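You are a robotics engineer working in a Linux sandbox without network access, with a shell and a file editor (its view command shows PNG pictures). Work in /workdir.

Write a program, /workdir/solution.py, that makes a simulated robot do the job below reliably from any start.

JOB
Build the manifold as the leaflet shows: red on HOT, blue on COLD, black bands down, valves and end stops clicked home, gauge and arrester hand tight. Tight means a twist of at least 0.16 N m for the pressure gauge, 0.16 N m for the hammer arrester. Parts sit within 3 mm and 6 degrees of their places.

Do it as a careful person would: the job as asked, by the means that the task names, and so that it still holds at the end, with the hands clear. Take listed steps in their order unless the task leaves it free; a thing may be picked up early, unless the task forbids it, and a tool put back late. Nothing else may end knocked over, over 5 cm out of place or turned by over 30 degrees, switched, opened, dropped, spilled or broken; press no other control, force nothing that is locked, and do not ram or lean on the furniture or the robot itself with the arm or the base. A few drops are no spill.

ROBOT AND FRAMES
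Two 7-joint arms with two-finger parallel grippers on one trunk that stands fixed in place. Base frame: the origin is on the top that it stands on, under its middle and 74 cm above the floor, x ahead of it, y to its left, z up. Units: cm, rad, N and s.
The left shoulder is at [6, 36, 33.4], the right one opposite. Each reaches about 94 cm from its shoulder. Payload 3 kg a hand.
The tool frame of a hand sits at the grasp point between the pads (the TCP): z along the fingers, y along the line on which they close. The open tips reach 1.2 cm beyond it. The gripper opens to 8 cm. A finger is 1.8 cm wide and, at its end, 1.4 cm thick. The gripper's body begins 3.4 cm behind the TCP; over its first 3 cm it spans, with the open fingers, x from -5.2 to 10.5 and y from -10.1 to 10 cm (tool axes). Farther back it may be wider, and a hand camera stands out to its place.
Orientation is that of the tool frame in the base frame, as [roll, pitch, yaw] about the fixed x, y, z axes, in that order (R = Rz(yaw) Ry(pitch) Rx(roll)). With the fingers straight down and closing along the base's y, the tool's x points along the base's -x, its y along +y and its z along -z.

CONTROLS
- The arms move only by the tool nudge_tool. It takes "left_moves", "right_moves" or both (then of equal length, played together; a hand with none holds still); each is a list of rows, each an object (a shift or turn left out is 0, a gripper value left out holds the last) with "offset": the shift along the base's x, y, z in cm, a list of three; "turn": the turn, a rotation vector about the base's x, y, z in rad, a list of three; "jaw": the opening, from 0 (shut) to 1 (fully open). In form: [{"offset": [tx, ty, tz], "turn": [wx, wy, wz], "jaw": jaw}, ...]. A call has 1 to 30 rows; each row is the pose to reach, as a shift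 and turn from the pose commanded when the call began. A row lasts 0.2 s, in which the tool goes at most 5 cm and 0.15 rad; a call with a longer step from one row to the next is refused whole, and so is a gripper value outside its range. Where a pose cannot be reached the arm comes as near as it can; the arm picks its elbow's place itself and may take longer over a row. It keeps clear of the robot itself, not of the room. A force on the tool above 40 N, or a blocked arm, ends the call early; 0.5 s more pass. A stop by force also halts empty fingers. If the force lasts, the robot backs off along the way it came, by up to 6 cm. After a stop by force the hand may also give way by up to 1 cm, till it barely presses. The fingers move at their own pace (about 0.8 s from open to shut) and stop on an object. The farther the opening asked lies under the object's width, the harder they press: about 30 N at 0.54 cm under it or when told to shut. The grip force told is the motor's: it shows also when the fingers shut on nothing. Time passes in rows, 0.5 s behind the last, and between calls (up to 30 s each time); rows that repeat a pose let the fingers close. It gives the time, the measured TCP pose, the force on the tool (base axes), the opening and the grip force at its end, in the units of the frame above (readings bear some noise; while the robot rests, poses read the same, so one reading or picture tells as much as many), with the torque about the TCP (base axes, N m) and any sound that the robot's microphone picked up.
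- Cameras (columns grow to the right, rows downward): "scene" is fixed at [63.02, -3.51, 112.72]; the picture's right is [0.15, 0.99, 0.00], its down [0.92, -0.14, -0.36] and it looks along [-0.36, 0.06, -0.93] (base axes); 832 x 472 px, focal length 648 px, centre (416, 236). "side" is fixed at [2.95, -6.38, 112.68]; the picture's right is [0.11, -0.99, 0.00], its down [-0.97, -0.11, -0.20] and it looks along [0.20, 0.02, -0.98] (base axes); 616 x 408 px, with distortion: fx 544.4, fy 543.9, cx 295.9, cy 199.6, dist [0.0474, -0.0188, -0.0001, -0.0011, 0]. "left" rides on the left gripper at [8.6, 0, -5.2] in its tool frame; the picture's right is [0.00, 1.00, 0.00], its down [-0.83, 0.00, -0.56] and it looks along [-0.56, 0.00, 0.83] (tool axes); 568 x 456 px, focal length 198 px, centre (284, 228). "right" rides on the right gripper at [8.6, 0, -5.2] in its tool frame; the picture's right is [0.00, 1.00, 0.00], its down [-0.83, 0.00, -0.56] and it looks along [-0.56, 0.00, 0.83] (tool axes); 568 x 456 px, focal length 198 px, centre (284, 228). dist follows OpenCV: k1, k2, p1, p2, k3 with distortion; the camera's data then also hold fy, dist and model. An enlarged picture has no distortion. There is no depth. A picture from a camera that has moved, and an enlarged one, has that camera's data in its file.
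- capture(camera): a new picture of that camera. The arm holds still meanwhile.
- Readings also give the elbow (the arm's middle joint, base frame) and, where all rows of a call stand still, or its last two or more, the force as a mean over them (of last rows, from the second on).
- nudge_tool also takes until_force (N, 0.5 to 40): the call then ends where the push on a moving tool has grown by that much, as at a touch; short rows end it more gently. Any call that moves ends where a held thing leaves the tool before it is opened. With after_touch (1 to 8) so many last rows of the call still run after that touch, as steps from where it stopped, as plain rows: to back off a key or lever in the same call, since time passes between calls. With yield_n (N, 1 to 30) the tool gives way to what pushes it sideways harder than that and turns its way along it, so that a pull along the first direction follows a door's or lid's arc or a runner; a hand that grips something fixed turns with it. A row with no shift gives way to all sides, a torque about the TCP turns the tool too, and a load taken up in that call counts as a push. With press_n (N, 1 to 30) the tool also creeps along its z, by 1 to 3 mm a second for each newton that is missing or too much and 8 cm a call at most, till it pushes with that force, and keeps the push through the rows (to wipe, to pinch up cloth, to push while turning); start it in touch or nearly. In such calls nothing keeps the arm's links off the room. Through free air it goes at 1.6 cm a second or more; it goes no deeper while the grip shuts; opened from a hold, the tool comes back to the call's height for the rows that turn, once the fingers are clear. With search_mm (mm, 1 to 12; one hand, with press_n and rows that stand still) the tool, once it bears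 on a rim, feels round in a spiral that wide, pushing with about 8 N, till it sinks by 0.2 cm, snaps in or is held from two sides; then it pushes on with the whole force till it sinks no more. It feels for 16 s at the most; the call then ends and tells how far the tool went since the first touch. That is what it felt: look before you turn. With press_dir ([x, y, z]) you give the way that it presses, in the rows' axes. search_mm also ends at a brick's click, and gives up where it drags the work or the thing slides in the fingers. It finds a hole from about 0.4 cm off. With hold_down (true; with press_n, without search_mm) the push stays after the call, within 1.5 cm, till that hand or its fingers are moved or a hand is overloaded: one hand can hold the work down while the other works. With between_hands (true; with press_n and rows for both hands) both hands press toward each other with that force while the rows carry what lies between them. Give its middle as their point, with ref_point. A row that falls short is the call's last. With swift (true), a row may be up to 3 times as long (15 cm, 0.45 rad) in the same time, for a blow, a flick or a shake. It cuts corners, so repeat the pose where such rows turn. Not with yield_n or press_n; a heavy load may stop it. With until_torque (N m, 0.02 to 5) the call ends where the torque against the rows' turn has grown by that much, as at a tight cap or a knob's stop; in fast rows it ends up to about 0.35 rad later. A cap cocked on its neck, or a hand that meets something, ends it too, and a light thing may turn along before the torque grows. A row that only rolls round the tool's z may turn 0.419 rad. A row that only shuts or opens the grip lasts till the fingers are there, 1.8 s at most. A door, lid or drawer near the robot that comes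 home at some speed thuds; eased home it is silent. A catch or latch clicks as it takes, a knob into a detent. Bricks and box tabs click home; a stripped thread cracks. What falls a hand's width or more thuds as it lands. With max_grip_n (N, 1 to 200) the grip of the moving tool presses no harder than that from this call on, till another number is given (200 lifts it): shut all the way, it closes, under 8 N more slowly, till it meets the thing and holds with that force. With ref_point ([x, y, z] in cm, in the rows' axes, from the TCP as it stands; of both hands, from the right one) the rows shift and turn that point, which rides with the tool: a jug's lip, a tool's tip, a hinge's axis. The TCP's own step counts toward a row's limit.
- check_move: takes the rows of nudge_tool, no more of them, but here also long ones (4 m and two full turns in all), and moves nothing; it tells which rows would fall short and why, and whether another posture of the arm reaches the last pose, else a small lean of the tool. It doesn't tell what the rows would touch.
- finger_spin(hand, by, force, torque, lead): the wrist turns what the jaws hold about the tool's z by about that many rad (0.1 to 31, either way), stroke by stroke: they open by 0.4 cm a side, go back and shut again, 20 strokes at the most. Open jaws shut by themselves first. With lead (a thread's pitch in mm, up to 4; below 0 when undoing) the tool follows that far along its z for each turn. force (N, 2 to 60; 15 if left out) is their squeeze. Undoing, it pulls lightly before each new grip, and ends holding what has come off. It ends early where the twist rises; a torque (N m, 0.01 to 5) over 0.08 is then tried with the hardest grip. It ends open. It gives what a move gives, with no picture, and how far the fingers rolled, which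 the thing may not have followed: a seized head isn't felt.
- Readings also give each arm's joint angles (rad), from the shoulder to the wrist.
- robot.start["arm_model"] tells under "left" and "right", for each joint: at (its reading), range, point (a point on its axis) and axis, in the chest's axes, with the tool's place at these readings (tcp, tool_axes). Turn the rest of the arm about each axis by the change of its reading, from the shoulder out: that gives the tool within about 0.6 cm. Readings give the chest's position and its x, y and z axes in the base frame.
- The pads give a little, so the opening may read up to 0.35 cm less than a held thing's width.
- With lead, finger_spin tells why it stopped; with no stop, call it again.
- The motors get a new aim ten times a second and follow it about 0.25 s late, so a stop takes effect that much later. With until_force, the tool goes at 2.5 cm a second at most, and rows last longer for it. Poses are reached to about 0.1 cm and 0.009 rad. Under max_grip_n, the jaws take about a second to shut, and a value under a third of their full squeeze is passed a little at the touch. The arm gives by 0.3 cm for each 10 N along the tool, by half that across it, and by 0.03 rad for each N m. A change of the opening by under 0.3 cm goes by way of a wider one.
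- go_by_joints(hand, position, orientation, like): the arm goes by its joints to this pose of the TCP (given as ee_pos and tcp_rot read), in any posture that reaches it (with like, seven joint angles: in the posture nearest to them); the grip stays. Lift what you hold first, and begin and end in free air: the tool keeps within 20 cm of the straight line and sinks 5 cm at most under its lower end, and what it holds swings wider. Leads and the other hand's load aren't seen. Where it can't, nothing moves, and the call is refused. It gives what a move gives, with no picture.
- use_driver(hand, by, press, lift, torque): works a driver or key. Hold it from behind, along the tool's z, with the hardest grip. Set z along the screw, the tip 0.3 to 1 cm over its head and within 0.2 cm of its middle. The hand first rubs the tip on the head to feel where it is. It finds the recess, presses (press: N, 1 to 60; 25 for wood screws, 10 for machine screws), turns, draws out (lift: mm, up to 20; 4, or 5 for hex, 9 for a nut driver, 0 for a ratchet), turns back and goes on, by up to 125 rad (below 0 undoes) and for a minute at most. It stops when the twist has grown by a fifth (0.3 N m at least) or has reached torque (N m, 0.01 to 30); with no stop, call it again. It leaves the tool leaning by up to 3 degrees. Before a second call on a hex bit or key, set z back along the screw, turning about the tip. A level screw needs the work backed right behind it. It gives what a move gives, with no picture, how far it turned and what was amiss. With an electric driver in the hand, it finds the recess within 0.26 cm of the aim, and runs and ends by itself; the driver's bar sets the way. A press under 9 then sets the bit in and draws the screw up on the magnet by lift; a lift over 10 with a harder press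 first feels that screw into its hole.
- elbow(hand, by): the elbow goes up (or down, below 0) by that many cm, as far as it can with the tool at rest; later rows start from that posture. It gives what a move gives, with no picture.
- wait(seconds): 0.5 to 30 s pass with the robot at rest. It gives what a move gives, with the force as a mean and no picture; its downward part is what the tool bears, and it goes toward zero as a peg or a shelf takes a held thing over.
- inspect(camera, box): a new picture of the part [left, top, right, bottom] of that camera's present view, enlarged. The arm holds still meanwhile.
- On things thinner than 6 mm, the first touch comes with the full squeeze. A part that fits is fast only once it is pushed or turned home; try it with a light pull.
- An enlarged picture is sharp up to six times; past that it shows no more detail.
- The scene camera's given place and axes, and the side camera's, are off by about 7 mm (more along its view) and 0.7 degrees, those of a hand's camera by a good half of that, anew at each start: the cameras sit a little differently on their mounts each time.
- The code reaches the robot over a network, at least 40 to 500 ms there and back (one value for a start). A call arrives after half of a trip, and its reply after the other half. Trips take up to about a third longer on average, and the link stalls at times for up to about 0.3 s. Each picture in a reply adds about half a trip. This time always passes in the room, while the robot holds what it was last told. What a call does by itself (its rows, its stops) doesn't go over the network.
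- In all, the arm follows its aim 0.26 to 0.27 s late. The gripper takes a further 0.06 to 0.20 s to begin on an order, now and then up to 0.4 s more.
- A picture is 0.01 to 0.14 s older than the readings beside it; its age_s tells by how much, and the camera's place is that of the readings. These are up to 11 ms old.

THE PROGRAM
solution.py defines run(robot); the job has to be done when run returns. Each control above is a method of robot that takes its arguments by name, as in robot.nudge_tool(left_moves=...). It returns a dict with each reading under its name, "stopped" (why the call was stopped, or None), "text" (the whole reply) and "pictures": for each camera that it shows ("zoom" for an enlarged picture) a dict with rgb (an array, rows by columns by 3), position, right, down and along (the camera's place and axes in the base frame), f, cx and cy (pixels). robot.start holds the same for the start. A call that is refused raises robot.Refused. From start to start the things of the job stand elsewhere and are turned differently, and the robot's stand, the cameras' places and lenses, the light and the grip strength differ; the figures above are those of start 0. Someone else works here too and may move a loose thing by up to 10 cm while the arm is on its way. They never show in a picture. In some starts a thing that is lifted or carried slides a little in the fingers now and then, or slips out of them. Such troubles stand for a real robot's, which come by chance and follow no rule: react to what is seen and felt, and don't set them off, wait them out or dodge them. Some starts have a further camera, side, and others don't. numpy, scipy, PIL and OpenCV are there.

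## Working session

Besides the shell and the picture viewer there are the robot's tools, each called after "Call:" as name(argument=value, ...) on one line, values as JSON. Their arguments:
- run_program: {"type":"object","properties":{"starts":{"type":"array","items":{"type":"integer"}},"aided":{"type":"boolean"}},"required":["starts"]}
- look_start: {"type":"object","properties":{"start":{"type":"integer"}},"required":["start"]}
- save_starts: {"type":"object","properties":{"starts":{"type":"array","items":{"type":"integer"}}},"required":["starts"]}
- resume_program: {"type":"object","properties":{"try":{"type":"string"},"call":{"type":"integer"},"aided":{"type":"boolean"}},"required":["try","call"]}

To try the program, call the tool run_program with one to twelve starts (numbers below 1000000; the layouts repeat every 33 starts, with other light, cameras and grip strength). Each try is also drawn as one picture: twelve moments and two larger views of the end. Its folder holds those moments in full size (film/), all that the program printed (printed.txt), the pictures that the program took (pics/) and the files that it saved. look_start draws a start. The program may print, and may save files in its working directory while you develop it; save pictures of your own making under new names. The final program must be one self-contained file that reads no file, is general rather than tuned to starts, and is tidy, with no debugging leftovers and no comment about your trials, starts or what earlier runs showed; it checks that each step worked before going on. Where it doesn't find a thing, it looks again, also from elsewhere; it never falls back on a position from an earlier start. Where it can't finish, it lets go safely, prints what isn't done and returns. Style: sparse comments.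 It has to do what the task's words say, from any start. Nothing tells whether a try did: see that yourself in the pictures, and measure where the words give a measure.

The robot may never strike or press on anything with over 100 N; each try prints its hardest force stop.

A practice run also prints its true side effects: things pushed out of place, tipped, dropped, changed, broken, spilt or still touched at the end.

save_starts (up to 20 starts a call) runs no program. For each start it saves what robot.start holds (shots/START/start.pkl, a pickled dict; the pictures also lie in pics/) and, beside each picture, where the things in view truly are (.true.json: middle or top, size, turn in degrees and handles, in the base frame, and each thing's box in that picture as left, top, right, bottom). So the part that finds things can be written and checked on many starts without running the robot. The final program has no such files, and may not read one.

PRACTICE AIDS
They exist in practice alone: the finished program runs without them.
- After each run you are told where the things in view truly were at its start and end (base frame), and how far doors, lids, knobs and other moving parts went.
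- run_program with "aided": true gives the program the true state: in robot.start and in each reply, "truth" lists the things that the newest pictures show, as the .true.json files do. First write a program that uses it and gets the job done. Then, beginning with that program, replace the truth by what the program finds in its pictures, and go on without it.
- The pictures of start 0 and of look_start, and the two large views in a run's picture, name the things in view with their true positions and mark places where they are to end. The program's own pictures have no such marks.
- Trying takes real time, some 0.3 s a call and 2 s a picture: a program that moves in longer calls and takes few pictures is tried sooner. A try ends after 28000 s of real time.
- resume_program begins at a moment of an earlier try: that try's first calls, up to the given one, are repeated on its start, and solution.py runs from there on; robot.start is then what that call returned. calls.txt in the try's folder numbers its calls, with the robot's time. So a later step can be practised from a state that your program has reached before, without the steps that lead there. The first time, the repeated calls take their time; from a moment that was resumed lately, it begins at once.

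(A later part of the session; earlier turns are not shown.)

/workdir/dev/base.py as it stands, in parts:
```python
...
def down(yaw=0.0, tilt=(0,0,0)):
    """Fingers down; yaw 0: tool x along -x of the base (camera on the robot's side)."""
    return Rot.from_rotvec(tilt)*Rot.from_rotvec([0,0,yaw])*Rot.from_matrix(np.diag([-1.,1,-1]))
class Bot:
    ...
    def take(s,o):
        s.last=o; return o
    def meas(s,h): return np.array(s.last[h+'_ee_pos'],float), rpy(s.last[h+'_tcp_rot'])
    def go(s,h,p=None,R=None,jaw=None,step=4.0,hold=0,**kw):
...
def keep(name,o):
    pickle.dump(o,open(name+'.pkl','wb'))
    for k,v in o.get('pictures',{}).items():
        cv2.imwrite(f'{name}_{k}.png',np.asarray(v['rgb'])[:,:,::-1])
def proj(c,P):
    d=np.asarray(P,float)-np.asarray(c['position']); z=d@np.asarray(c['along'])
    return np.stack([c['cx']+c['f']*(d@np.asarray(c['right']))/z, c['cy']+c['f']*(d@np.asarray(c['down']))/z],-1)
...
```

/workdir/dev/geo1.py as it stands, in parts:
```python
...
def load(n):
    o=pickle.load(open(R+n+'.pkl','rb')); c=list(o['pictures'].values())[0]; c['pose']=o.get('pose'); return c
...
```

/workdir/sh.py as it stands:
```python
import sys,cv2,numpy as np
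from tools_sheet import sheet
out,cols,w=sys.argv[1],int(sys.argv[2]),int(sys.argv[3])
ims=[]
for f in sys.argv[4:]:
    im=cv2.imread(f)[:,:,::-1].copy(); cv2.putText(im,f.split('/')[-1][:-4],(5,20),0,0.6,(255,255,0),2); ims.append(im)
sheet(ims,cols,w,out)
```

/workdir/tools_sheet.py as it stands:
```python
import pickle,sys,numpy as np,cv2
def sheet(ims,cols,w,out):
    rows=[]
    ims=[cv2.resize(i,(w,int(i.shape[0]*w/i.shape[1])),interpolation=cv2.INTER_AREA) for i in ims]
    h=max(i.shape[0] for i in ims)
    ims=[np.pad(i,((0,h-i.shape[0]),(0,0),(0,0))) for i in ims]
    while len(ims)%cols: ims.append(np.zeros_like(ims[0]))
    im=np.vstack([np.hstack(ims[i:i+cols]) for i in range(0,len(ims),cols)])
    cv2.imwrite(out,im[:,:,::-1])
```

Call:
run_program(starts=[2], aided=true)

```text
start 2: the program ran to its end; ended at 32 s after 42 calls; force stops 0; side effects: none; picture: runs/009_start2/film.png
truly, at the start (base frame, cm): red riser pipe middle [50.0, -34.5, 4.8], turned -90.0 degrees; blue riser pipe middle [50.0, -27.5, 4.8], turned -90.0 degrees; blue riser pipe middle [50.0, -20.5, 4.8], turned -90.0 degrees; red riser pipe middle [42.5, -34.5, 4.8], turned -90.0 degrees; blue riser pipe middle [42.5, -27.5, 4.8], turned -90.0 degrees; red riser pipe middle [42.5, -20.5, 4.8], turned -90.0 degrees; red stop valve middle [27.1, 40.2, 3.9], turned -124.0 degrees; blue stop valve middle [28.5, 32.0, 3.9], turned -90.0 degrees; blue stop valve middle [28.5, 25.0, 3.9], turned -90.0 degrees; red stop valve middle [35.7, 40.7, 3.9], turned -156.0 degrees; blue stop valve middle [36.0, 32.0, 3.9], turned -90.0 degrees; red stop valve middle [36.0, 25.0, 3.9], turned -90.0 degrees; push-fit end stop middle [27.5, -20.5, 2.2], turned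 -90.0 degrees; push-fit end stop middle [31.6, -27.9, 2.2], turned -84.0 degrees; push-fit end stop middle [24.2, -33.6, 2.2], turned 24.0 degrees; push-fit end stop middle [36.9, -16.9, 2.2], turned 152.0 degrees
truly, at the end (base frame, cm): red riser pipe middle [50.0, -34.5, 4.8], turned -90.0 degrees; blue riser pipe middle [50.0, -27.5, 4.8], turned -90.0 degrees; blue riser pipe middle [50.0, -20.5, 4.8], turned -90.0 degrees; red riser pipe middle [42.5, -34.5, 4.8], turned -90.0 degrees; blue riser pipe middle [42.5, -27.5, 4.8], turned -90.0 degrees; red riser pipe middle [42.5, -20.5, 4.8], turned -90.0 degrees; red stop valve middle [27.1, 40.2, 3.9], turned -124.0 degrees; blue stop valve middle [28.5, 32.0, 3.9], turned -90.0 degrees; blue stop valve middle [28.5, 25.0, 3.9], turned -90.0 degrees; red stop valve middle [35.7, 40.7, 3.9], turned -156.0 degrees; blue stop valve middle [36.0, 32.0, 3.9], turned -90.0 degrees; red stop valve middle [36.0, 25.0, 3.9], turned -90.0 degrees; push-fit end stop middle [27.5, -20.5, 2.2], turned -90.0 degrees; push-fit end stop middle [31.6, -27.9, 2.2], turned -84.0 degrees; push-fit end stop middle [24.2, -33.6, 2.2], turned 24.0 degrees; push-fit end stop middle [36.9, -16.9, 2.2], turned 152.0 degrees
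 [1.e-04 1.e+00 3.e-04] 0.04
18.9 [46.41, 0.01, 18.09] [3.142, 0.0, -3.141] [-0.6, 0.6, 0.1] [0.15, -0.11, -0.11] [0.01, 0.02, 0.02] [0.497, 0.201, 0.23, 2.244, -0.072, 0.703, 0.778]
    cam [ 3.788e+01 -1.000e-02  2.323e+01] [ 5.630e-01  2.000e-04 -8.265e-01] [2.e-04 1.e+00 3.e-04] 0.029
20.2 [46.41, 0.01, 18.09] [3.142, 0.0, -3.141] [0.4, 0.0, -0.4] [0.05, 0.17, -0.08] [0.0, -0.01, 0.01] [0.497, 0.201, 0.23, 2.244, -0.072, 0.703, 0.778]
    cam [ 3.788e+01 -1.000e-02  2.323e+01] [ 5.630e-01  2.000e-04 -8.265e-01] [2.e-04 1.e+00 3.e-04] 0.031
21.5 [46.41, 0.01, 18.09] [3.142, 0.0, -3.141] [0.4, -0.6, -0.9] [0.11, -0.03, -0.08] [0.04, 0.0, 0.0] [0.497, 0.201, 0.23, 2.244, -0.072, 0.703, 0.778]
to [46.4, 0, 18]
22.4 [46.5, 0.0, 18.1] [3.142, 0.0, -3.141] [-0.5, -0.1, -0.5] None [0.01, 0.02, 0.0] [0.496, 0.202, 0.23, 2.241, -0.072, 0.703, 0.777]
    cam [37.98 -0.   23.24] [ 5.630e-01 -1.000e-04 -8.265e-01] [4.e-04 1.e+00 1.e-04] 0.027
23.8 [46.49, 0.0, 18.09] [3.142, 0.0, -3.141] [-0.6, 1.3, 0.8] [0.16, 0.03, -0.17] [0.01, 0.0, -0.01] [0.496, 0.202, 0.23, 2.243, -0.072, 0.703, 0.777]
    cam [37.97 -0.   23.24] [ 5.631e-01 -1.000e-04 -8.265e-01] [5.e-04 1.e+00 2.e-04] 0.029
25.1 [46.49, 0.0, 18.09] [3.142, 0.0, -3.141] [-0.5, 0.8, -1.0] [0.0, 0.3, -0.03] [0.04, 0.02, -0.03] [0.496, 0.202, 0.23, 2.243, -0.072, 0.703, 0.777]
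    cam [37.97 -0.   23.24] [ 5.630e-01 -1.000e-04 -8.265e-01] [5.e-04 1.e+00 2.e-04] 0.038
26.5 [46.49, 0.0, 18.09] [3.142, 0.0, -3.141] [-0.7, 0.2, -1.0] [-0.25, 0.32, -0.15] [0.0, 0.0, 0.0] [0.496, 0.202, 0.23, 2.243, -0.072, 0.703, 0.777]
to [46.4, 0, 18]
28.0 [46.48, -0.03, 17.94] [-3.142, 0.0, -2.641] [0.2, -0.5, 0.4] None [-0.02, 0.03, 0.0] [0.548, 0.202, 0.18, 2.243, -0.058, 0.7, 1.269]
    cam [39.03 -4.19 23.1 ] [ 0.4943  0.2708 -0.826 ] [-4.807e-01  8.769e-01 -1.000e-04] 0.027
29.4 [46.48, -0.03, 17.94] [-3.142, 0.002, -2.641] [-0.8, 0.0, -0.2] [-0.08, -0.18, 0.11] [-0.01, 0.02, -0.01] [0.548, 0.202, 0.178, 2.243, -0.058, 0.7, 1.269]
    cam [39.02 -4.18 23.1 ] [ 0.4947  0.2701 -0.826 ] [-4.796e-01  8.775e-01 -2.000e-04] 0.026
30.7 [46.48, -0.02, 17.94] [-3.142, 0.002, -2.641] [0.8, -0.1, 0.5] [-0.08, 0.04, 0.19] [-0.02, 0.04, 0.0] [0.548, 0.202, 0.178, 2.243, -0.058, 0.7, 1.269]
    cam [39.02 -4.18 23.1 ] [ 0.4947  0.2701 -0.826 ] [-4.796e-01  8.775e-01 -2.000e-04] 0.025
32.1 [46.48, -0.02, 17.94] [-3.142, 0.002, -2.641] [-0.5, -0.1, -0.1] [0.06, 0.02, 0.04] [0.01, 0.01, 0.01] [0.548, 0.202, 0.178, 2.243, -0.058, 0.7, 1.269]
```

```bash
cd /workdir; grep -v '^ \[' runs/009_start2/printed.txt | head -34 | cut -c1-110
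```

```text
to [45, 15, 30]
1.7 [44.96, 14.85, 30.4] [-3.14, 0.003, 3.141] [-0.4, 0.3, 0.4] None [-0.01, -0.02, -0.02] [0.396, -0.283, 0.0
    cam [36.45 14.86 35.55] [ 0.5643 -0.     -0.8255] [-1.e-04  1.e+00 -1.e-04] 0.05
3.1 [44.98, 14.84, 30.4] [-3.142, 0.0, 3.141] [-0.3, -0.1, 0.7] [0.1, 0.24, -0.04] [0.0, 0.01, 0.0] [0.396, -0
    cam [36.47 14.85 35.56] [ 5.630e-01  2.000e-04 -8.264e-01] [4.e-04 1.e+00 5.e-04] 0.049
4.4 [44.98, 14.84, 30.4] [-3.142, 0.0, 3.141] [0.2, 0.1, 0.5] [-0.15, 0.24, -0.01] [-0.02, -0.01, 0.03] [0.396
    cam [36.47 14.85 35.56] [ 5.631e-01  2.000e-04 -8.264e-01] [4.e-04 1.e+00 5.e-04] 0.028
5.8 [44.98, 14.84, 30.4] [-3.142, 0.0, 3.141] [0.5, 0.1, 0.2] [-0.27, -0.13, -0.08] [0.0, 0.0, -0.03] [0.396, 
to [46, 0, 18]
7.4 [45.94, -0.1, 18.05] [3.138, -0.002, -3.14] [-0.3, 0.3, -0.7] None [0.03, -0.02, 0.03] [0.501, 0.195, 0.23
    cam [37.4  -0.13 23.22] [ 0.5619  0.0013 -0.8272] [4.0e-04 1.0e+00 1.9e-03] 0.051
8.8 [45.93, -0.07, 18.08] [3.142, 0.0, -3.141] [0.2, 0.3, 0.1] [0.08, -0.26, 0.17] [0.02, 0.0, -0.03] [0.501, 
    cam [37.42 -0.08 23.23] [ 5.630e-01  1.000e-04 -8.265e-01] [1.e-04 1.e+00 2.e-04] 0.05
10.1 [45.93, -0.07, 18.08] [3.142, 0.0, -3.141] [-0.4, -0.5, -0.6] [-0.01, 0.05, -0.11] [0.01, -0.01, 0.01] [0
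    cam [37.42 -0.08 23.23] [ 5.629e-01  1.000e-04 -8.265e-01] [1.e-04 1.e+00 3.e-04] 0.03
11.7 [45.93, -0.07, 18.08] [3.142, 0.0, -3.141] [0.7, -0.3, -0.1] [-0.11, -0.08, -0.16] [-0.01, 0.03, -0.01] [
to [46.3, 0, 18]
12.6 [46.3, 0.0, 17.99] [3.142, 0.0, -3.141] [-0.5, 0.6, -0.7] None [0.0, 0.01, -0.01] [0.497, 0.201, 0.232, 2
    cam [37.79  0.   23.15] [ 5.630e-01 -2.000e-04 -8.264e-01] [ 0.e+00  1.e+00 -1.e-04] 0.026
13.9 [46.29, 0.0, 17.99] [3.142, 0.0, -3.141] [-0.4, -0.4, 0.1] [-0.02, -0.17, -0.03] [0.02, 0.03, -0.01] [0.4
    cam [ 3.778e+01 -1.000e-02  2.315e+01] [ 5.631e-01 -2.000e-04 -8.264e-01] [ 2.e-04  1.e+00 -1.e-04] 0.025
15.3 [46.29, 0.0, 17.99] [3.142, 0.0, -3.141] [0.3, 0.2, -0.8] [0.11, -0.1, 0.11] [-0.03, 0.03, 0.05] [0.497, 
    cam [ 3.778e+01 -1.000e-02  2.315e+01] [ 5.631e-01 -2.000e-04 -8.264e-01] [ 1.e-04  1.e+00 -1.e-04] 0.024
16.6 [46.29, 0.0, 17.99] [3.142, 0.0, -3.141] [0.3, -0.4, 0.7] [-0.12, 0.05, -0.11] [0.04, 0.0, -0.02] [0.497,
to [46.35, 0, 18]
17.5 [46.41, 0.01, 18.1] [3.142, 0.0, -3.141] [-0.1, -0.5, 0.6] None [0.02, 0.02, -0.02] [0.497, 0.201, 0.23, 
    cam [ 3.788e+01 -1.000e-02  2.324e+01] [ 5.629e-01  2.000e-04 -8.265e-01] [1.e-04 1.e+00 3.e-04] 0.04
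18.9 [46.41, 0.01, 18.09] [3.142, 0.0, -3.141] [-0.6, 0.6, 0.1] [0.15, -0.11, -0.11] [0.01, 0.02, 0.02] [0.497
    cam [ 3.788e+01 -1.000e-02  2.323e+01] [ 5.630e-01  2.000e-04 -8.265e-01] [2.e-04 1.e+00 3.e-04] 0.029
20.2 [46.41, 0.01, 18.09] [3.142, 0.0, -3.141] [0.4, 0.0, -0.4] [0.05, 0.17, -0.08] [0.0, -0.01, 0.01] [0.497,
    cam [ 3.788e+01 -1.000e-02  2.323e+01] [ 5.630e-01  2.000e-04 -8.265e-01] [2.e-04 1.e+00 3.e-04] 0.031
21.5 [46.41, 0.01, 18.09] [3.142, 0.0, -3.141] [0.4, -0.6, -0.9] [0.11, -0.03, -0.08] [0.04, 0.0, 0.0] [0.497,
to [46.4, 0, 18]
22.4 [46.5, 0.0, 18.1] [3.142, 0.0, -3.141] [-0.5, -0.1, -0.5] None [0.01, 0.02, 0.0] [0.496, 0.202, 0.23, 2.2
```

```bash
cd /workdir; cat dev/base.py - > solution.py <<'E'
def run(robot):
    b=Bot(robot); rng=np.random.default_rng(0)
    b.go('left',[48,36,32],down(0))
    for h,sg in(('left',1),('right',-1)):
        b.go(h,[45,0,30])
        for i in range(14):
            yaw=rng.uniform(-1.5,1.5); R=down(yaw,(rng.uniform(-.15,.15),rng.uniform(-.1,.3),0))
            along=R.apply([-.563,0,.8265]); camp=np.array([37.6,-1.5,10])-along*rng.uniform(15,22)+rng.uniform(-2,2,3)
            p=camp-R.apply([8.6,0,-5.15]); p[2]=max(p[2],17)
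            b.go(h,p,R,hold=2); o0=b.last
            o=robot.capture(camera=h); o['pose']=b.meas(h); o['cmd']=(p,R); keep(f'{h[0]}{i}a',o)
            b.take(robot.wait(seconds=0.5))
            o=robot.capture(camera=h); o['pose']=b.meas(h); o['cmd']=(p,R); o['q']=b.last[h+'_joint angles']; keep(f'{h[0]}{i}',o)
        b.go(h,[45,0,30],down(0))
        b.go(h,[48,36*sg,32],down(0))
E
```

```text
(no output)
```

Call:
run_program(starts=[2], aided=true)

```text
start 2: the program ran to its end; ended at 147 s after 119 calls; force stops 0; side effects: none; picture: runs/010_start2/film.png
truly, at the start (base frame, cm): red riser pipe middle [50.0, -34.5, 4.8], turned -90.0 degrees; blue riser pipe middle [50.0, -27.5, 4.8], turned -90.0 degrees; blue riser pipe middle [50.0, -20.5, 4.8], turned -90.0 degrees; red riser pipe middle [42.5, -34.5, 4.8], turned -90.0 degrees; blue riser pipe middle [42.5, -27.5, 4.8], turned -90.0 degrees; red riser pipe middle [42.5, -20.5, 4.8], turned -90.0 degrees; red stop valve middle [27.1, 40.2, 3.9], turned -124.0 degrees; blue stop valve middle [28.5, 32.0, 3.9], turned -90.0 degrees; blue stop valve middle [28.5, 25.0, 3.9], turned -90.0 degrees; red stop valve middle [35.7, 40.7, 3.9], turned -156.0 degrees; blue stop valve middle [36.0, 32.0, 3.9], turned -90.0 degrees; red stop valve middle [36.0, 25.0, 3.9], turned -90.0 degrees; push-fit end stop middle [27.5, -20.5, 2.2], turned -90.0 degrees; push-fit end stop middle [31.6, -27.9, 2.2], turned -84.0 degrees; push-fit end stop middle [24.2, -33.6, 2.2], turned 24.0 degrees; push-fit end stop middle [36.9, -16.9, 2.2], turned 152.0 degrees
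truly, at the end (base frame, cm): red riser pipe middle [50.0, -34.5, 4.8], turned -90.0 degrees; blue riser pipe middle [50.0, -27.5, 4.8], turned -90.0 degrees; blue riser pipe middle [50.0, -20.5, 4.8], turned -90.0 degrees; red riser pipe middle [42.5, -34.5, 4.8], turned -90.0 degrees; blue riser pipe middle [42.5, -27.5, 4.8], turned -90.0 degrees; red riser pipe middle [42.5, -20.5, 4.8], turned -90.0 degrees; red stop valve middle [27.1, 40.2, 3.9], turned -124.0 degrees; blue stop valve middle [28.5, 32.0, 3.9], turned -90.0 degrees; blue stop valve middle [28.5, 25.0, 3.9], turned -90.0 degrees; red stop valve middle [35.7, 40.7, 3.9], turned -156.0 degrees; blue stop valve middle [36.0, 32.0, 3.9], turned -90.0 degrees; red stop valve middle [36.0, 25.0, 3.9], turned -90.0 degrees; push-fit end stop middle [27.5, -20.5, 2.2], turned -90.0 degrees; push-fit end stop middle [31.6, -27.9, 2.2], turned -84.0 degrees; push-fit end stop middle [24.2, -33.6, 2.2], turned 24.0 degrees; push-fit end stop middle [36.9, -16.9, 2.2], turned 152.0 degrees
```

```bash
cd /workdir; cat > dev/geo3.py <<'E'
import sys; sys.path.insert(0,'dev')
import geo1
from geo1 import *
geo1.R='runs/010_start2/'
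np.set_printoptions(precision=3,suppress=True,linewidth=150)
S0=np.array([[x,y,9.87] for x in(32.82,42.41) for y in(-8.48,-1.48,5.52)])
def cam(c,x):
    A=np.array([c['right'],c['down'],c['along']]).T
    A2=A@Rot.from_rotvec(x[3:6]).as_matrix()
    return dict(position=c['position']+A@x[:3],right=A2[:,0],down=A2[:,1],along=A2[:,2],f=c['f']*(1+x[6]),cx=c['cx'],cy=c['cy'])
X0={'l':np.array([.516,.074,.421,.005,-.001,-.004,0]),'r':np.array([0,.215,-.951,.001,.003,-.004,0])}
def disc(c,rgb,P,r=0.53):
    P=P.copy(); im=rgb.astype(np.float32); ch=im[...,0]-im[...,2]
    a=np.linspace(0,2*np.pi,40,endpoint=False); u=np.c_[np.cos(a),np.sin(a),0*a]
    for it in range(3):
        t=np.linspace(0.25,0.8,23)
        uv=proj(c,P+u[:,None]*t[None,:,None])-0.5
        if uv.min()<1 or uv[...,0].max()>566 or uv[...,1].max()>365: return None
        v=ndi.map_coordinates(ch,[uv[...,1],uv[...,0]],order=1)
        g=np.diff(v,axis=1); k=g.argmax(1).clip(1,len(t)-3); i=np.arange(len(a))
        w=np.maximum(g-0.5*g.max(1,keepdims=True),0); rr=(w*((t[1:]+t[:-1])/2)).sum(1)/(w.sum(1)+1e-9)
        o=least_squares(lambda x:u[:,:2]@x[:2]+x[2]-rr,[0,0,r],loss='cauchy',f_scale=0.03)
        P[:2]+=o.x[:2]
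    if np.median(abs(o.fun))>0.02 or v[:,:4].mean()>25: return None
    return proj(c,P),o.x[2]
M=np.array([[0,1,0],[-.8265,0,-.563],[-.563,0,.8265]]).T
for suffix in('','a'):
  for mode in('cam','ee'):
    obs=[];rad=[]
    for h in 'lr':
        for i in range(14):
            c=load(f'{h}{i}{suffix}'); p,Rt=c['pose']
            if suffix=='' and mode=='cam': print(h,i,c['position']-p-Rt.apply([8.6,0,-5.15]),Rot.from_matrix(np.array([c['right'],c['down'],c['along']]).T@(Rt.as_matrix()@M).T).as_rotvec()*1000, p-pickle.load(open(geo1.R+f'{h}{i}.pkl','rb'))['cmd'][0])
            if mode=='ee':
                A=Rt.as_matrix()@M; c=dict(c,position=p+Rt.apply([8.6,0,-5.15]),right=A[:,0],down=A[:,1],along=A[:,2])
            for j in range(6):
                d=disc(cam(c,X0[h]),c['rgb'],S0[j])
                if d: obs.append((h,c,j,d[0],i)); rad.append(d[1])
    for wf in(1e4,1e-3):
        def res(x):
            S=x[14:].reshape(-1,3); r=[]
            for h,c,j,uv,i in obs: r.append(proj(cam(c,x[:7] if h=='l' else x[7:14]),S[j])-uv)
            return np.r_[np.ravel(r),wf*x[6],wf*x[13]]
        o=least_squares(res,np.r_[np.zeros(14),S0.ravel()],loss='soft_l1',f_scale=0.3)
        print(suffix,mode,o.x[:7],o.x[7:14],len(obs),np.sqrt(np.mean(o.fun**2)),np.median(abs(o.fun)),np.median(rad))
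        if suffix=='' and wf>1: print(o.x[14:].reshape(-1,3).T)
        if suffix=='' and wf>1 and mode=='cam':
            r=o.fun[:-2].reshape(-1,2); ids=np.array([ob[0]+str(ob[4]) for ob in obs])
            print(' '.join(f"{k}:{r[ids==k].mean(0).round(1)}" for k in dict.fromkeys(ids)))
E
python3 dev/geo3.py
```

```text
l 0 [0.104 0.003 0.007] [-0.771 -1.361 -2.064] [ 0.307 -0.043 -0.041]
l 1 [ 0.123 -0.017 -0.019] [-0.869 -0.335  0.192] [ 0.199 -0.096  0.121]
l 2 [ 0.106 -0.015  0.012] [ 0.491 -0.426 -1.306] [ 0.212 -0.055  0.055]
l 3 [0.144 0.032 0.009] [ 0.959 -0.358 -1.442] [0.11  0.018 0.01 ]
l 4 [ 0.125 -0.048 -0.001] [0.305 0.125 0.665] [ 0.008 -0.008 -0.015]
l 5 [ 0.091  0.022 -0.007] [ 0.509  0.335 -0.562] [-0.028  0.028 -0.021]
l 6 [ 0.12   0.008 -0.006] [-0.507 -0.87  -1.937] [ 0.004 -0.034 -0.127]
l 7 [ 0.103 -0.062  0.001] [-1.405 -0.135 -1.393] [-0.144 -0.003  0.072]
l 8 [ 0.117  0.004 -0.027] [-0.077 -0.94  -0.101] [-0.05  -0.081  0.07 ]
l 9 [ 0.098 -0.007 -0.001] [ 0.784 -1.093 -1.079] [-0.036 -0.148  0.05 ]
l 10 [ 0.069 -0.019  0.006] [-0.518 -0.811 -1.455] [-0.012 -0.093 -0.209]
l 11 [ 0.137 -0.037 -0.015] [-0.93  -1.006 -1.502] [ 0.014 -0.051 -0.01 ]
l 12 [ 0.083 -0.003  0.02 ] [ 0.655  0.506 -0.389] [ 0.104 -0.029 -0.05 ]
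l 13 [ 0.119 -0.023  0.015] [-1.093 -0.289 -1.638] [ 0.045 -0.16  -0.027]
r 0 [ 0.023  0.039 -0.047] [-0.685  0.032 -0.181] [-0.007  0.193 -0.05 ]
r 1 [-0.022  0.067 -0.023] [ 0.48  -0.92  -1.331] [0.014 0.026 0.07 ]
r 2 [-0.005  0.055  0.003] [-0.182  0.312 -1.179] [-0.051 -0.065  0.077]
r 3 [ 0.015  0.111 -0.021] [ 1.309  0.181 -0.845] [ 0.007 -0.081  0.078]
r 4 [-0.001  0.061 -0.012] [-1.263  0.295  0.013] [-0.018 -0.069 -0.088]
r 5 [-0.026  0.065 -0.017] [-0.134  0.044 -0.31 ] [ 0.006 -0.019 -0.04 ]
r 6 [-0.008  0.085 -0.013] [ 0.564  0.701 -1.321] [ 0.048 -0.337 -0.17 ]
r 7 [-0.011  0.049 -0.022] [-0.638  0.343 -1.31 ] [ 0.027 -0.023  0.05 ]
r 8 [-0.018  0.121 -0.028] [ 0.53  -0.503 -1.475] [ 0.012  0.017 -0.021]
r 9 [-0.003  0.094  0.003] [-0.422  0.988 -1.275] [-0.109 -0.006  0.123]
r 10 [-0.001  0.023 -0.043] [-0.212 -0.751 -0.121] [0.004 0.069 0.048]
r 11 [-0.007  0.077 -0.044] [-0.322 -0.817 -0.098] [ 0.131  0.089 -0.082]
r 12 [ 0.014  0.103 -0.035] [0.288 0.244 0.502] [ 0.023 -0.006  0.026]
r 13 [-0.037  0.074 -0.024] [-0.241  0.661 -1.308] [0.005 0.036 0.11 ]
 cam [ 0.595  0.009  0.332  0.    -0.002 -0.007  0.   ] [ 0.076  0.249 -1.039  0.004  0.001 -0.007  0.   ] 159 0.3758760954220368 0.20965533812922388 0.5575977660543702
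[[32.788 32.769 32.745 42.397 42.369 42.347]
 [-8.431 -1.425  5.56  -8.406 -1.404  5.592]
 [ 9.892  9.889  9.88   9.923  9.923  9.908]]
l0:[0.2 0.2] l1:[ 0.3 -0.1] l2:[0.1 0.3] l3:[-1.3 -0.4] l4:[0.1 0. ] l5:[-0.6 -0.4] l6:[-0.1 -0.1] l7:[0.2 0.5] l8:[-0.3 -0.3] l9:[ 0.1 -0.3] l10:[0.2 0.2] l11:[0.4 1. ] l12:[-0.2 -0.3] l13:[0.  0.6] r0:[-0.2 -0.4] r1:[0.4 0.2] r2:[-0.  -0.1] r3:[0.6 0.2] r4:[-0.4 -0.2] r5:[-0.   0.1] r6:[-0.1 -0. ] r7:[-0.  -0.2] r8:[0.3 0.3] r9:[ 0. -0.] r10:[-0.1 -0.1] r11:[-0.3 -0.3] r12:[0.4 0.2] r13:[-0.1  0.1]
 cam [ 0.598 -0.01   0.27  -0.001 -0.002 -0.007  0.007] [ 0.078  0.247 -1.087  0.004  0.    -0.006  0.006] 159 0.37013472451484 0.20186113244120918 0.5575977660543702
 ee [ 0.504  0.074  0.326  0.004 -0.002 -0.003 -0.   ] [ 0.107  0.155 -1.029  0.004 -0.    -0.003  0.   ] 158 0.17979237341032828 0.12164546289808698 0.5583372255394508
[[32.689 32.692 32.685 42.302 42.296 42.297]
 [-8.487 -1.473  5.524 -8.483 -1.479  5.526]
 [ 9.885  9.865  9.862  9.889  9.892  9.874]]
 ee [ 0.502  0.078  0.343  0.004 -0.002 -0.003 -0.002] [ 0.107  0.155 -1.053  0.004 -0.    -0.003  0.001] 158 0.1794574327190418 0.12086621010729459 0.5583372255394508
a cam [ 0.594  0.003  0.342 -0.    -0.002 -0.007  0.   ] [ 0.083  0.22  -1.025  0.002  0.    -0.007  0.   ] 160 0.3682615366695754 0.19531940235572165 0.5579617125796899
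a cam [ 0.596 -0.018  0.265 -0.001 -0.002 -0.006  0.009] [ 0.085  0.219 -1.09   0.002  0.    -0.006  0.007] 160 0.3602868386201948 0.18849740923229774 0.5579617125796899
a ee [ 0.506  0.055  0.331  0.003 -0.002 -0.002 -0.   ] [ 0.113  0.129 -1.023  0.003 -0.    -0.003  0.   ] 160 0.16977817303336404 0.10999942726517986 0.5588634125484381
a ee [ 0.506  0.055  0.334  0.003 -0.002 -0.002  0.   ] [ 0.114  0.128 -1.047  0.003 -0.    -0.003  0.002] 160 0.16964098991592816 0.10848874786505291 0.5588634125484381
```

```bash
cd /workdir
cat > dev/base.py <<'E'
import numpy as np, cv2, pickle
from scipy.spatial.transform import Rotation as Rot
np.set_printoptions(precision=3,suppress=True,linewidth=170)
def rpy(r): return Rot.from_euler('xyz', r)
def down(yaw=0.0, tilt=(0,0,0)):
    return Rot.from_rotvec(tilt)*Rot.from_rotvec([0,0,yaw])*Rot.from_matrix(np.diag([-1.,1,-1]))
M=np.array([[0,1,0],[-.8265,0,-.563],[-.563,0,.8265]]).T
CAL={'left':[0.505,0.065,0.33,0.0035,-0.002,-0.0025],'right':[0.11,0.14,-1.025,0.0035,0,-0.003]}
class Bot:
    def __init__(s, robot):
        s.r=robot; s.last=dict(robot.start)
    def take(s,o):
        s.last.update(o); s.o=o
        for k,v in o.items():
            if 'reach' in k or 'sound' in k or 'heard' in k or (k=='stopped' and v): print('   !',k,v)
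        return o
    def meas(s,h): return np.array(s.last[h+'_ee_pos'],float), rpy(s.last[h+'_tcp_rot'])
    def go(s,h,p=None,R=None,jaw=None,step=4.0,hold=0,**kw):
        p0,R0=s.meas(h)
        p=p0 if p is None else np.array(p,float); R=R0 if R is None else R
        rv=(R*R0.inv()).as_rotvec(); d=p-p0
        n=max(1,int(np.ceil(max(np.linalg.norm(d)/step,np.linalg.norm(rv)/0.13))))
        if n+hold>30:
            s.go(h,p0+d/2,Rot.from_rotvec(rv/2)*R0,jaw,step,0,**kw); return s.go(h,p,R,jaw,step,hold,**kw)
        rows=[]
        for i in list(range(1,n+1))+[n]*hold:
            row={'offset':(d*i/n).tolist(),'turn':(rv*i/n).tolist()}
            if jaw is not None: row['jaw']=jaw
            rows.append(row)
        return s.take(s.r.nudge_tool(**{h+'_moves':rows},**kw))
    def fine(s,h,p,R,tol=0.03,n=4,**kw):
        s.go(h,p,R,hold=1,**kw)
        for i in range(n):
            e=s.meas(h)[0]-p
            if np.linalg.norm(e)<tol: break
            s.go(h,p,R,hold=1)
        print('fine',i,s.meas(h)[0]-p)
    def rel(s,h,d,n=1,hold=0,turn=(0,0,0),jaw=None,**kw):
        rows=[{'offset':(np.array(d,float)*i/n).tolist(),'turn':(np.array(turn,float)*i/n).tolist()} for i in list(range(1,n+1))+[n]*hold]
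        if jaw is not None:
            for r in rows: r['jaw']=jaw
        return s.take(s.r.nudge_tool(**{h+'_moves':rows},**kw))
    def show(s,h,tag=''):
        o=s.o; print(tag,o.get('clock'),o[h+'_ee_pos'],o[h+'_tcp_rot'],'F',o.get(h+'_mean force') or o[h+'_contact_force'],'M',o[h+'_moment'],'w',o[h+'_width'],o[h+'_grasp_force'],{k:v for k,v in o.items() if not k.startswith(('left_','right_','chest','text','truth','pictures','clock','stopped')) and 'joints allow' not in k})
    def cam(s,h):
        p,R=s.meas(h); A=R.as_matrix()@M; x=np.array(CAL[h]); A2=A@Rot.from_rotvec(x[3:]).as_matrix()
        return dict(position=p+R.apply([8.6,0,-5.15])+A@x[:3],right=A2[:,0],down=A2[:,1],along=A2[:,2],f=198.3,cx=284.,cy=228.,pose=(p,R))
    def snap(s,h,name,P=None,half=3):
        c=s.cam(h)
        if P is None: q=s.r.capture(camera=h)['pictures'][h]
        else:
            u,v=proj(c,P); r=min(227,half*c['f']/((np.asarray(P)-c['position'])@c['along'])); w=r*568/456
            u=np.clip(u,w,568-w); v=np.clip(v,r,456-r)
            q=s.r.inspect(camera=h,box=[int(u-w),int(v-r),int(u+w),int(v+r)])['pictures']['zoom']
        c.update({k:q[k] for k in('rgb','f','cx','cy')}); c['both']={k:s.meas(k) for k in('left','right')}
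        pickle.dump(c,open(name+'.pkl','wb')); cv2.imwrite(name+'.png',c['rgb'][:,:,::-1]); return c
    def truth(s,name):
        o=s.r.capture(camera='scene')
        for t in o['truth']:
            if name in t['name']: print('  T',t['name'],t['centre'],t['yaw'],t['tilt'],t['foot_top_z'])
def proj(c,P):
    d=np.asarray(P,float)-np.asarray(c['position']); z=d@np.asarray(c['along'])
    return np.stack([c['cx']+c['f']*(d@np.asarray(c['right']))/z, c['cy']+c['f']*(d@np.asarray(c['down']))/z],-1)
E
cat dev/base.py - > solution.py <<'E'
def run(robot):
    b=Bot(robot); h='left'; R=down(0)
    b.go(h,[40,25,25],R,jaw=0.55)
    b.fine(h,[36,25,10],R)
    b.fine(h,[36,25,5.9],R)
    b.snap(h,'pre')
    b.rel(h,[0,0,0],jaw=0); b.show(h,'grip')
    b.rel(h,[0,0,0],hold=3); b.show(h,'grip')
    b.go(h,[36,25,16],R,hold=2); b.show(h,'lift')
    b.snap(h,'hand'); b.snap(h,'handz',[36,25,14],4)
    b.go(h,[45,12,26],R,hold=2)
    b.go('right',[45,-12,29],down(1.571,(0.7,0,0)),hold=2)
    b.snap('right','side',[45,12,24],5)
    b.go(h,[45,12,26],down(-1.0),hold=2)
    b.snap('right','side2',[45,12,24],5)
    b.go('right',[45,-35,30],down(0))
    b.fine(h,[42.3,5.5,15.4],R)
    b.snap(h,'over',[42.3,5.5,12],4)
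    for i in range(30):
        b.rel(h,[0,0,-0.15],hold=2); b.show(h,i)
        if b.o[h+'_contact_force'][2]>33 or b.o['stopped']: break
    b.snap(h,'on',[42.3,5.5,10],4)
    b.truth('red stop')
E
```

```text
(no output)
```

Call:
run_program(starts=[2], aided=true)

```text
start 2: the program ran to its end; ended at 71 s after 56 calls; force stops 0; side effects: mf valve5 is still touched; mf valve5 does not stay where it was left; picture: runs/011_start2/film.png
truly, at the start (base frame, cm): red riser pipe middle [50.0, -34.5, 4.8], turned -90.0 degrees; blue riser pipe middle [50.0, -27.5, 4.8], turned -90.0 degrees; blue riser pipe middle [50.0, -20.5, 4.8], turned -90.0 degrees; red riser pipe middle [42.5, -34.5, 4.8], turned -90.0 degrees; blue riser pipe middle [42.5, -27.5, 4.8], turned -90.0 degrees; red riser pipe middle [42.5, -20.5, 4.8], turned -90.0 degrees; red stop valve middle [27.1, 40.2, 3.9], turned -124.0 degrees; blue stop valve middle [28.5, 32.0, 3.9], turned -90.0 degrees; blue stop valve middle [28.5, 25.0, 3.9], turned -90.0 degrees; red stop valve middle [35.7, 40.7, 3.9], turned -156.0 degrees; blue stop valve middle [36.0, 32.0, 3.9], turned -90.0 degrees; red stop valve middle [36.0, 25.0, 3.9], turned -90.0 degrees; push-fit end stop middle [27.5, -20.5, 2.2], turned -90.0 degrees; push-fit end stop middle [31.6, -27.9, 2.2], turned -84.0 degrees; push-fit end stop middle [24.2, -33.6, 2.2], turned 24.0 degrees; push-fit end stop middle [36.9, -16.9, 2.2], turned 152.0 degrees
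truly, at the end (base frame, cm): red riser pipe middle [50.0, -34.5, 4.8], turned -90.0 degrees; blue riser pipe middle [50.0, -27.5, 4.8], turned -90.0 degrees; blue riser pipe middle [50.0, -20.5, 4.8], turned -90.0 degrees; red riser pipe middle [42.5, -34.5, 4.8], turned -90.0 degrees; blue riser pipe middle [42.5, -27.5, 4.8], turned -90.0 degrees; red riser pipe middle [42.5, -20.5, 4.8], turned -90.0 degrees; red stop valve middle [27.2, 40.2, 3.9], turned -124.0 degrees; blue stop valve middle [28.5, 32.0, 3.9], turned -90.0 degrees; blue stop valve middle [28.5, 25.0, 3.9], turned -90.0 degrees; red stop valve middle [35.7, 40.7, 3.9], turned -156.0 degrees; blue stop valve middle [36.0, 32.0, 3.9], turned -90.0 degrees; red stop valve middle [42.3, 5.3, 11.8], turned -90.0 degrees; push-fit end stop middle [27.5, -20.5, 2.2], turned -90.0 degrees; push-fit end stop middle [31.6, -27.9, 2.2], turned -84.0 degrees; push-fit end stop middle [24.2, -33.6, 2.2], turned 24.0 degrees; push-fit end stop middle [36.9, -16.9, 2.2], turned 152.0 degrees
 w 2.57 32.2 {}
4 45.4 [42.38, 5.41, 14.97] [3.14, 0.002, -3.14] F [0.78, 1.76, 6.32] M [0.07, 0.05, -0.01] w 2.57 31.9 {}
5 46.7 [42.41, 5.43, 14.96] [-3.14, 0.003, -3.14] F [0.98, 0.17, 8.04] M [-0.06, -0.01, -0.02] w 2.57 31.9 {}
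6 48.0 [42.46, 5.44, 14.94] [-3.14, 0.007, -3.14] F [1.85, 0.2, 10.14] M [-0.06, -0.06, 0.0] w 2.57 32.0 {}
7 49.3 [42.56, 5.45, 14.91] [-3.141, 0.009, -3.141] F [3.18, 0.78, 13.1] M [0.08, -0.04, -0.04] w 2.57 32.1 {}
8 50.5 [42.6, 5.44, 14.89] [-3.14, 0.01, -3.142] F [4.17, 1.29, 15.43] M [0.07, -0.09, 0.02] w 2.57 32.3 {}
9 51.8 [42.68, 5.42, 14.82] [-3.141, 0.012, -3.142] F [5.14, 1.19, 16.76] M [0.08, -0.1, -0.03] w 2.57 31.8 {}
10 53.1 [42.3, 5.45, 14.05] [3.138, 0.002, 3.141] F [-1.11, 1.06, 5.17] M [0.06, -0.01, 0.0] w 2.57 31.8 {}
11 54.4 [42.3, 5.45, 14.05] [3.138, 0.002, 3.141] F [-2.13, 2.45, 8.41] M [0.1, 0.02, -0.01] w 2.57 32.4 {}
12 55.6 [42.34, 5.44, 14.02] [3.136, 0.002, 3.141] F [-1.66, 2.53, 10.11] M [0.12, 0.02, 0.03] w 2.57 32.4 {}
13 56.9 [42.43, 5.46, 13.93] [3.14, 0.005, -3.141] F [-1.01, 1.15, 13.04] M [0.04, -0.03, 0.01] w 2.57 32.1 {}
14 58.2 [42.48, 5.47, 13.88] [-3.141, 0.007, 3.141] F [-0.41, 1.26, 15.07] M [0.04, -0.07, 0.02] w 2.57 32.2 {}
15 59.5 [42.52, 5.45, 13.83] [-3.141, 0.009, -3.14] F [0.44, 1.67, 18.47] M [0.04, -0.13, 0.04] w 2.57 31.6 {}
16 60.8 [42.51, 5.43, 13.74] [-3.141, 0.009, -3.14] F [-2.79, 2.08, 19.47] M [0.07, -0.07, 0.0] w 2.58 31.9 {}
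17 62.0 [42.55, 5.41, 13.65] [-3.141, 0.009, -3.14] F [-3.4, 2.44, 21.2] M [0.07, -0.06, 0.06] w 2.56 31.9 {}
18 63.3 [42.53, 5.37, 13.6] [3.142, 0.01, -3.14] F [-2.23, 2.71, 22.0] M [0.1, -0.09, 0.0] w 2.56 32.1 {}
19 64.6 [42.52, 5.38, 13.56] [-3.138, 0.012, -3.14] F [-2.6, 1.48, 23.35] M [0.04, -0.1, 0.07] w 2.56 31.5 {}
20 65.8 [42.55, 5.37, 13.49] [-3.14, 0.011, -3.14] F [-5.35, 2.23, 26.77] M [0.07, -0.11, 0.07] w 2.64 32.4 {}
21 67.1 [42.54, 5.38, 13.46] [-3.141, 0.014, -3.14] F [-4.96, 3.09, 29.69] M [0.11, -0.13, 0.07] w 2.64 32.4 {}
22 68.4 [42.54, 5.41, 13.46] [-3.141, 0.014, -3.14] F [-5.48, 3.54, 31.53] M [0.15, -0.13, 0.06] w 2.64 31.9 {}
23 69.7 [42.53, 5.36, 13.35] [-3.14, 0.014, 3.141] F [-6.63, 6.07, 34.96] M [-0.07, -0.05, -0.09] w 2.62 32.1 {}
24 70.9 [42.49, 5.3, 13.28] [-3.138, 0.014, -3.142] F [-6.48, 3.76, 34.69] M [0.04, -0.11, 0.03] w 2.62 31.8 {}
  T red stop valve [27.2, 40.2, 3.9] -124.0 0 [0.9, 6.9]
  T red stop valve [35.7, 40.7, 3.9] -156.0 0 [0.9, 6.9]
  T red stop valve [42.3, 5.3, 11.8] -90.0 12 [8.3, 15.2]
```

```bash
cd /workdir; R=runs/011_start2; head -16 $R/printed.txt | cut -c1-150; python3 sh.py v/a.png 3 568 $R/hand.png $R/handz.png $R/side.png $R/side2.png $R/over.png $R/on.png
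```

```text
fine 3 [ 0.01  0.03 -0.06]
fine 3 [-0.04 -0.05  0.13]
grip 16.1 [35.96, 24.95, 6.02] [-3.138, 0.0, -3.136] F [0.07, -0.11, -0.09] M [0.0, -0.04, 0.01] w 2.58 31.9 {}
grip 17.6 [35.96, 24.95, 6.02] [-3.138, 0.0, -3.136] F [0.2, 0.15, 0.13] M [-0.01, 0.0, 0.0] w 2.58 31.6 {}
lift 19.3 [35.8, 24.84, 16.13] [-3.138, 0.0, -3.136] F [-0.52, 0.26, -0.92] M [-0.01, -0.02, 0.03] w 2.58 31.9 {}
fine 3 [0.   0.05 0.09]
0 40.3 [42.28, 5.47, 15.25] [3.14, 0.0, -3.14] F [-0.19, -0.07, -1.37] M [-0.01, 0.02, 0.0] w 2.57 32.2 {}
1 41.6 [42.27, 5.49, 15.12] [3.14, 0.0, -3.14] F [0.25, -0.14, -1.24] M [-0.02, 0.03, -0.02] w 2.57 32.1 {}
2 42.9 [42.26, 5.51, 15.02] [3.14, 0.0, -3.14] F [0.05, 0.27, -0.45] M [0.0, 0.0, 0.0] w 2.57 32.1 {}
3 44.2 [42.29, 5.41, 15.0] [3.138, 0.0, -3.14] F [0.33, 1.42, 2.25] M [0.06, 0.01, -0.03] w 2.57 32.2 {}
4 45.4 [42.38, 5.41, 14.97] [3.14, 0.002, -3.14] F [0.78, 1.76, 6.32] M [0.07, 0.05, -0.01] w 2.57 31.9 {}
5 46.7 [42.41, 5.43, 14.96] [-3.14, 0.003, -3.14] F [0.98, 0.17, 8.04] M [-0.06, -0.01, -0.02] w 2.57 31.9 {}
6 48.0 [42.46, 5.44, 14.94] [-3.14, 0.007, -3.14] F [1.85, 0.2, 10.14] M [-0.06, -0.06, 0.0] w 2.57 32.0 {}
7 49.3 [42.56, 5.45, 14.91] [-3.141, 0.009, -3.141] F [3.18, 0.78, 13.1] M [0.08, -0.04, -0.04] w 2.57 32.1 {}
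8 50.5 [42.6, 5.44, 14.89] [-3.14, 0.01, -3.142] F [4.17, 1.29, 15.43] M [0.07, -0.09, 0.02] w 2.57 32.3 {}
9 51.8 [42.68, 5.42, 14.82] [-3.141, 0.012, -3.142] F [5.14, 1.19, 16.76] M [0.08, -0.1, -0.03] w 2.57 31.8 {}
```

View /workdir/v/a.png

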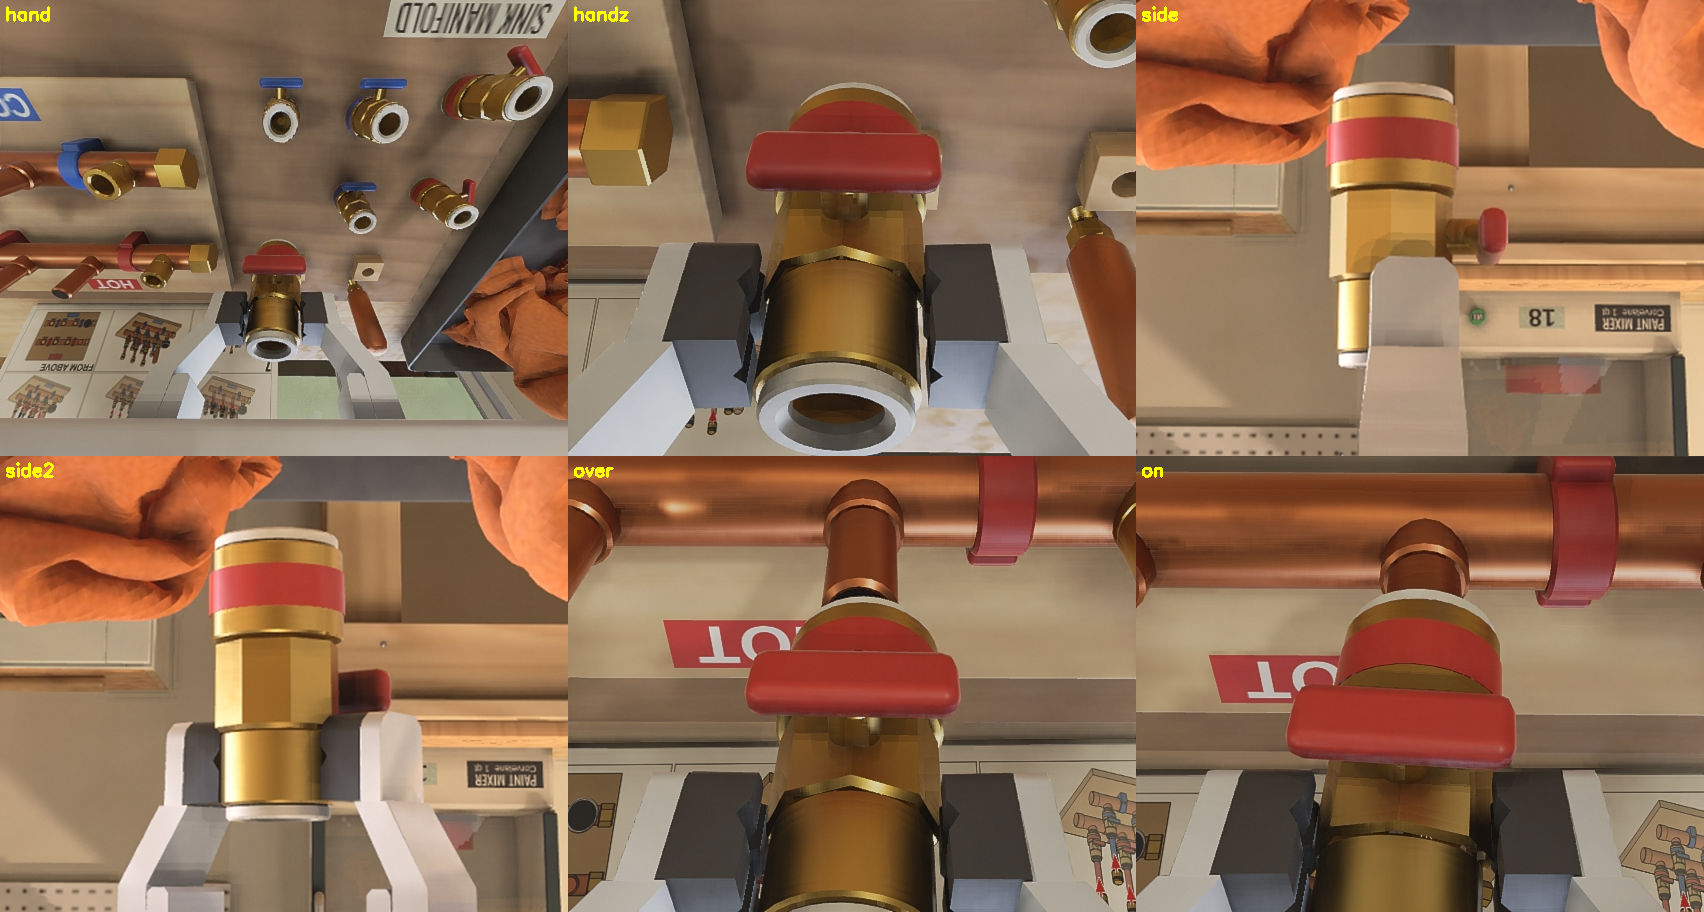

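```bash
cd /workdir
cat dev/base.py - > solution.py <<'E'
def run(robot):
    b=Bot(robot); h='left'; R=down(0)
    def pick(x,y):
        b.go(h,[x,y,18],R,jaw=0.55)
        b.fine(h,[x,y,6.3],R,tol=.08)
        b.rel(h,[0,0,0],jaw=0); b.show(h,'grip')
        b.go(h,[x,y,18],R,hold=2); b.show(h,'lift')
    def release():
        b.rel(h,[0,0,0],jaw=0.5); b.show(h,'open')
        b.rel(h,[0,0,5],n=2)
    pick(36.5,25); p=b.meas(h)[0]
    b.snap(h,'handz',p-[0,0,2],4)
    b.go(h,[42.3,5.5,18],R)
    b.fine(h,[42.3,5.5,15.6],R,tol=.06)
    for i in range(30):
        b.rel(h,[0,0,-0.2],hold=2); b.show(h,i)
        if b.o[h+'_contact_force'][2]>33 or b.o['stopped']: break
    b.snap(h,'on',[42.3,5.5,10],4)
    b.truth('red stop')
    release()
    pick(36.5,32)
    b.go(h,[32.7,5.5,19],R)
    b.fine(h,[32.7,5.5,15.6],R,tol=.06)
    b.rel(h,[0,0,0],hold=4,press_n=28,search_mm=4); b.show(h,'search')
    b.snap(h,'on2',[32.7,5.5,10],4)
    b.truth('blue stop')
    release()
    b.truth('stop valve')
E
```

```text
(no output)
```

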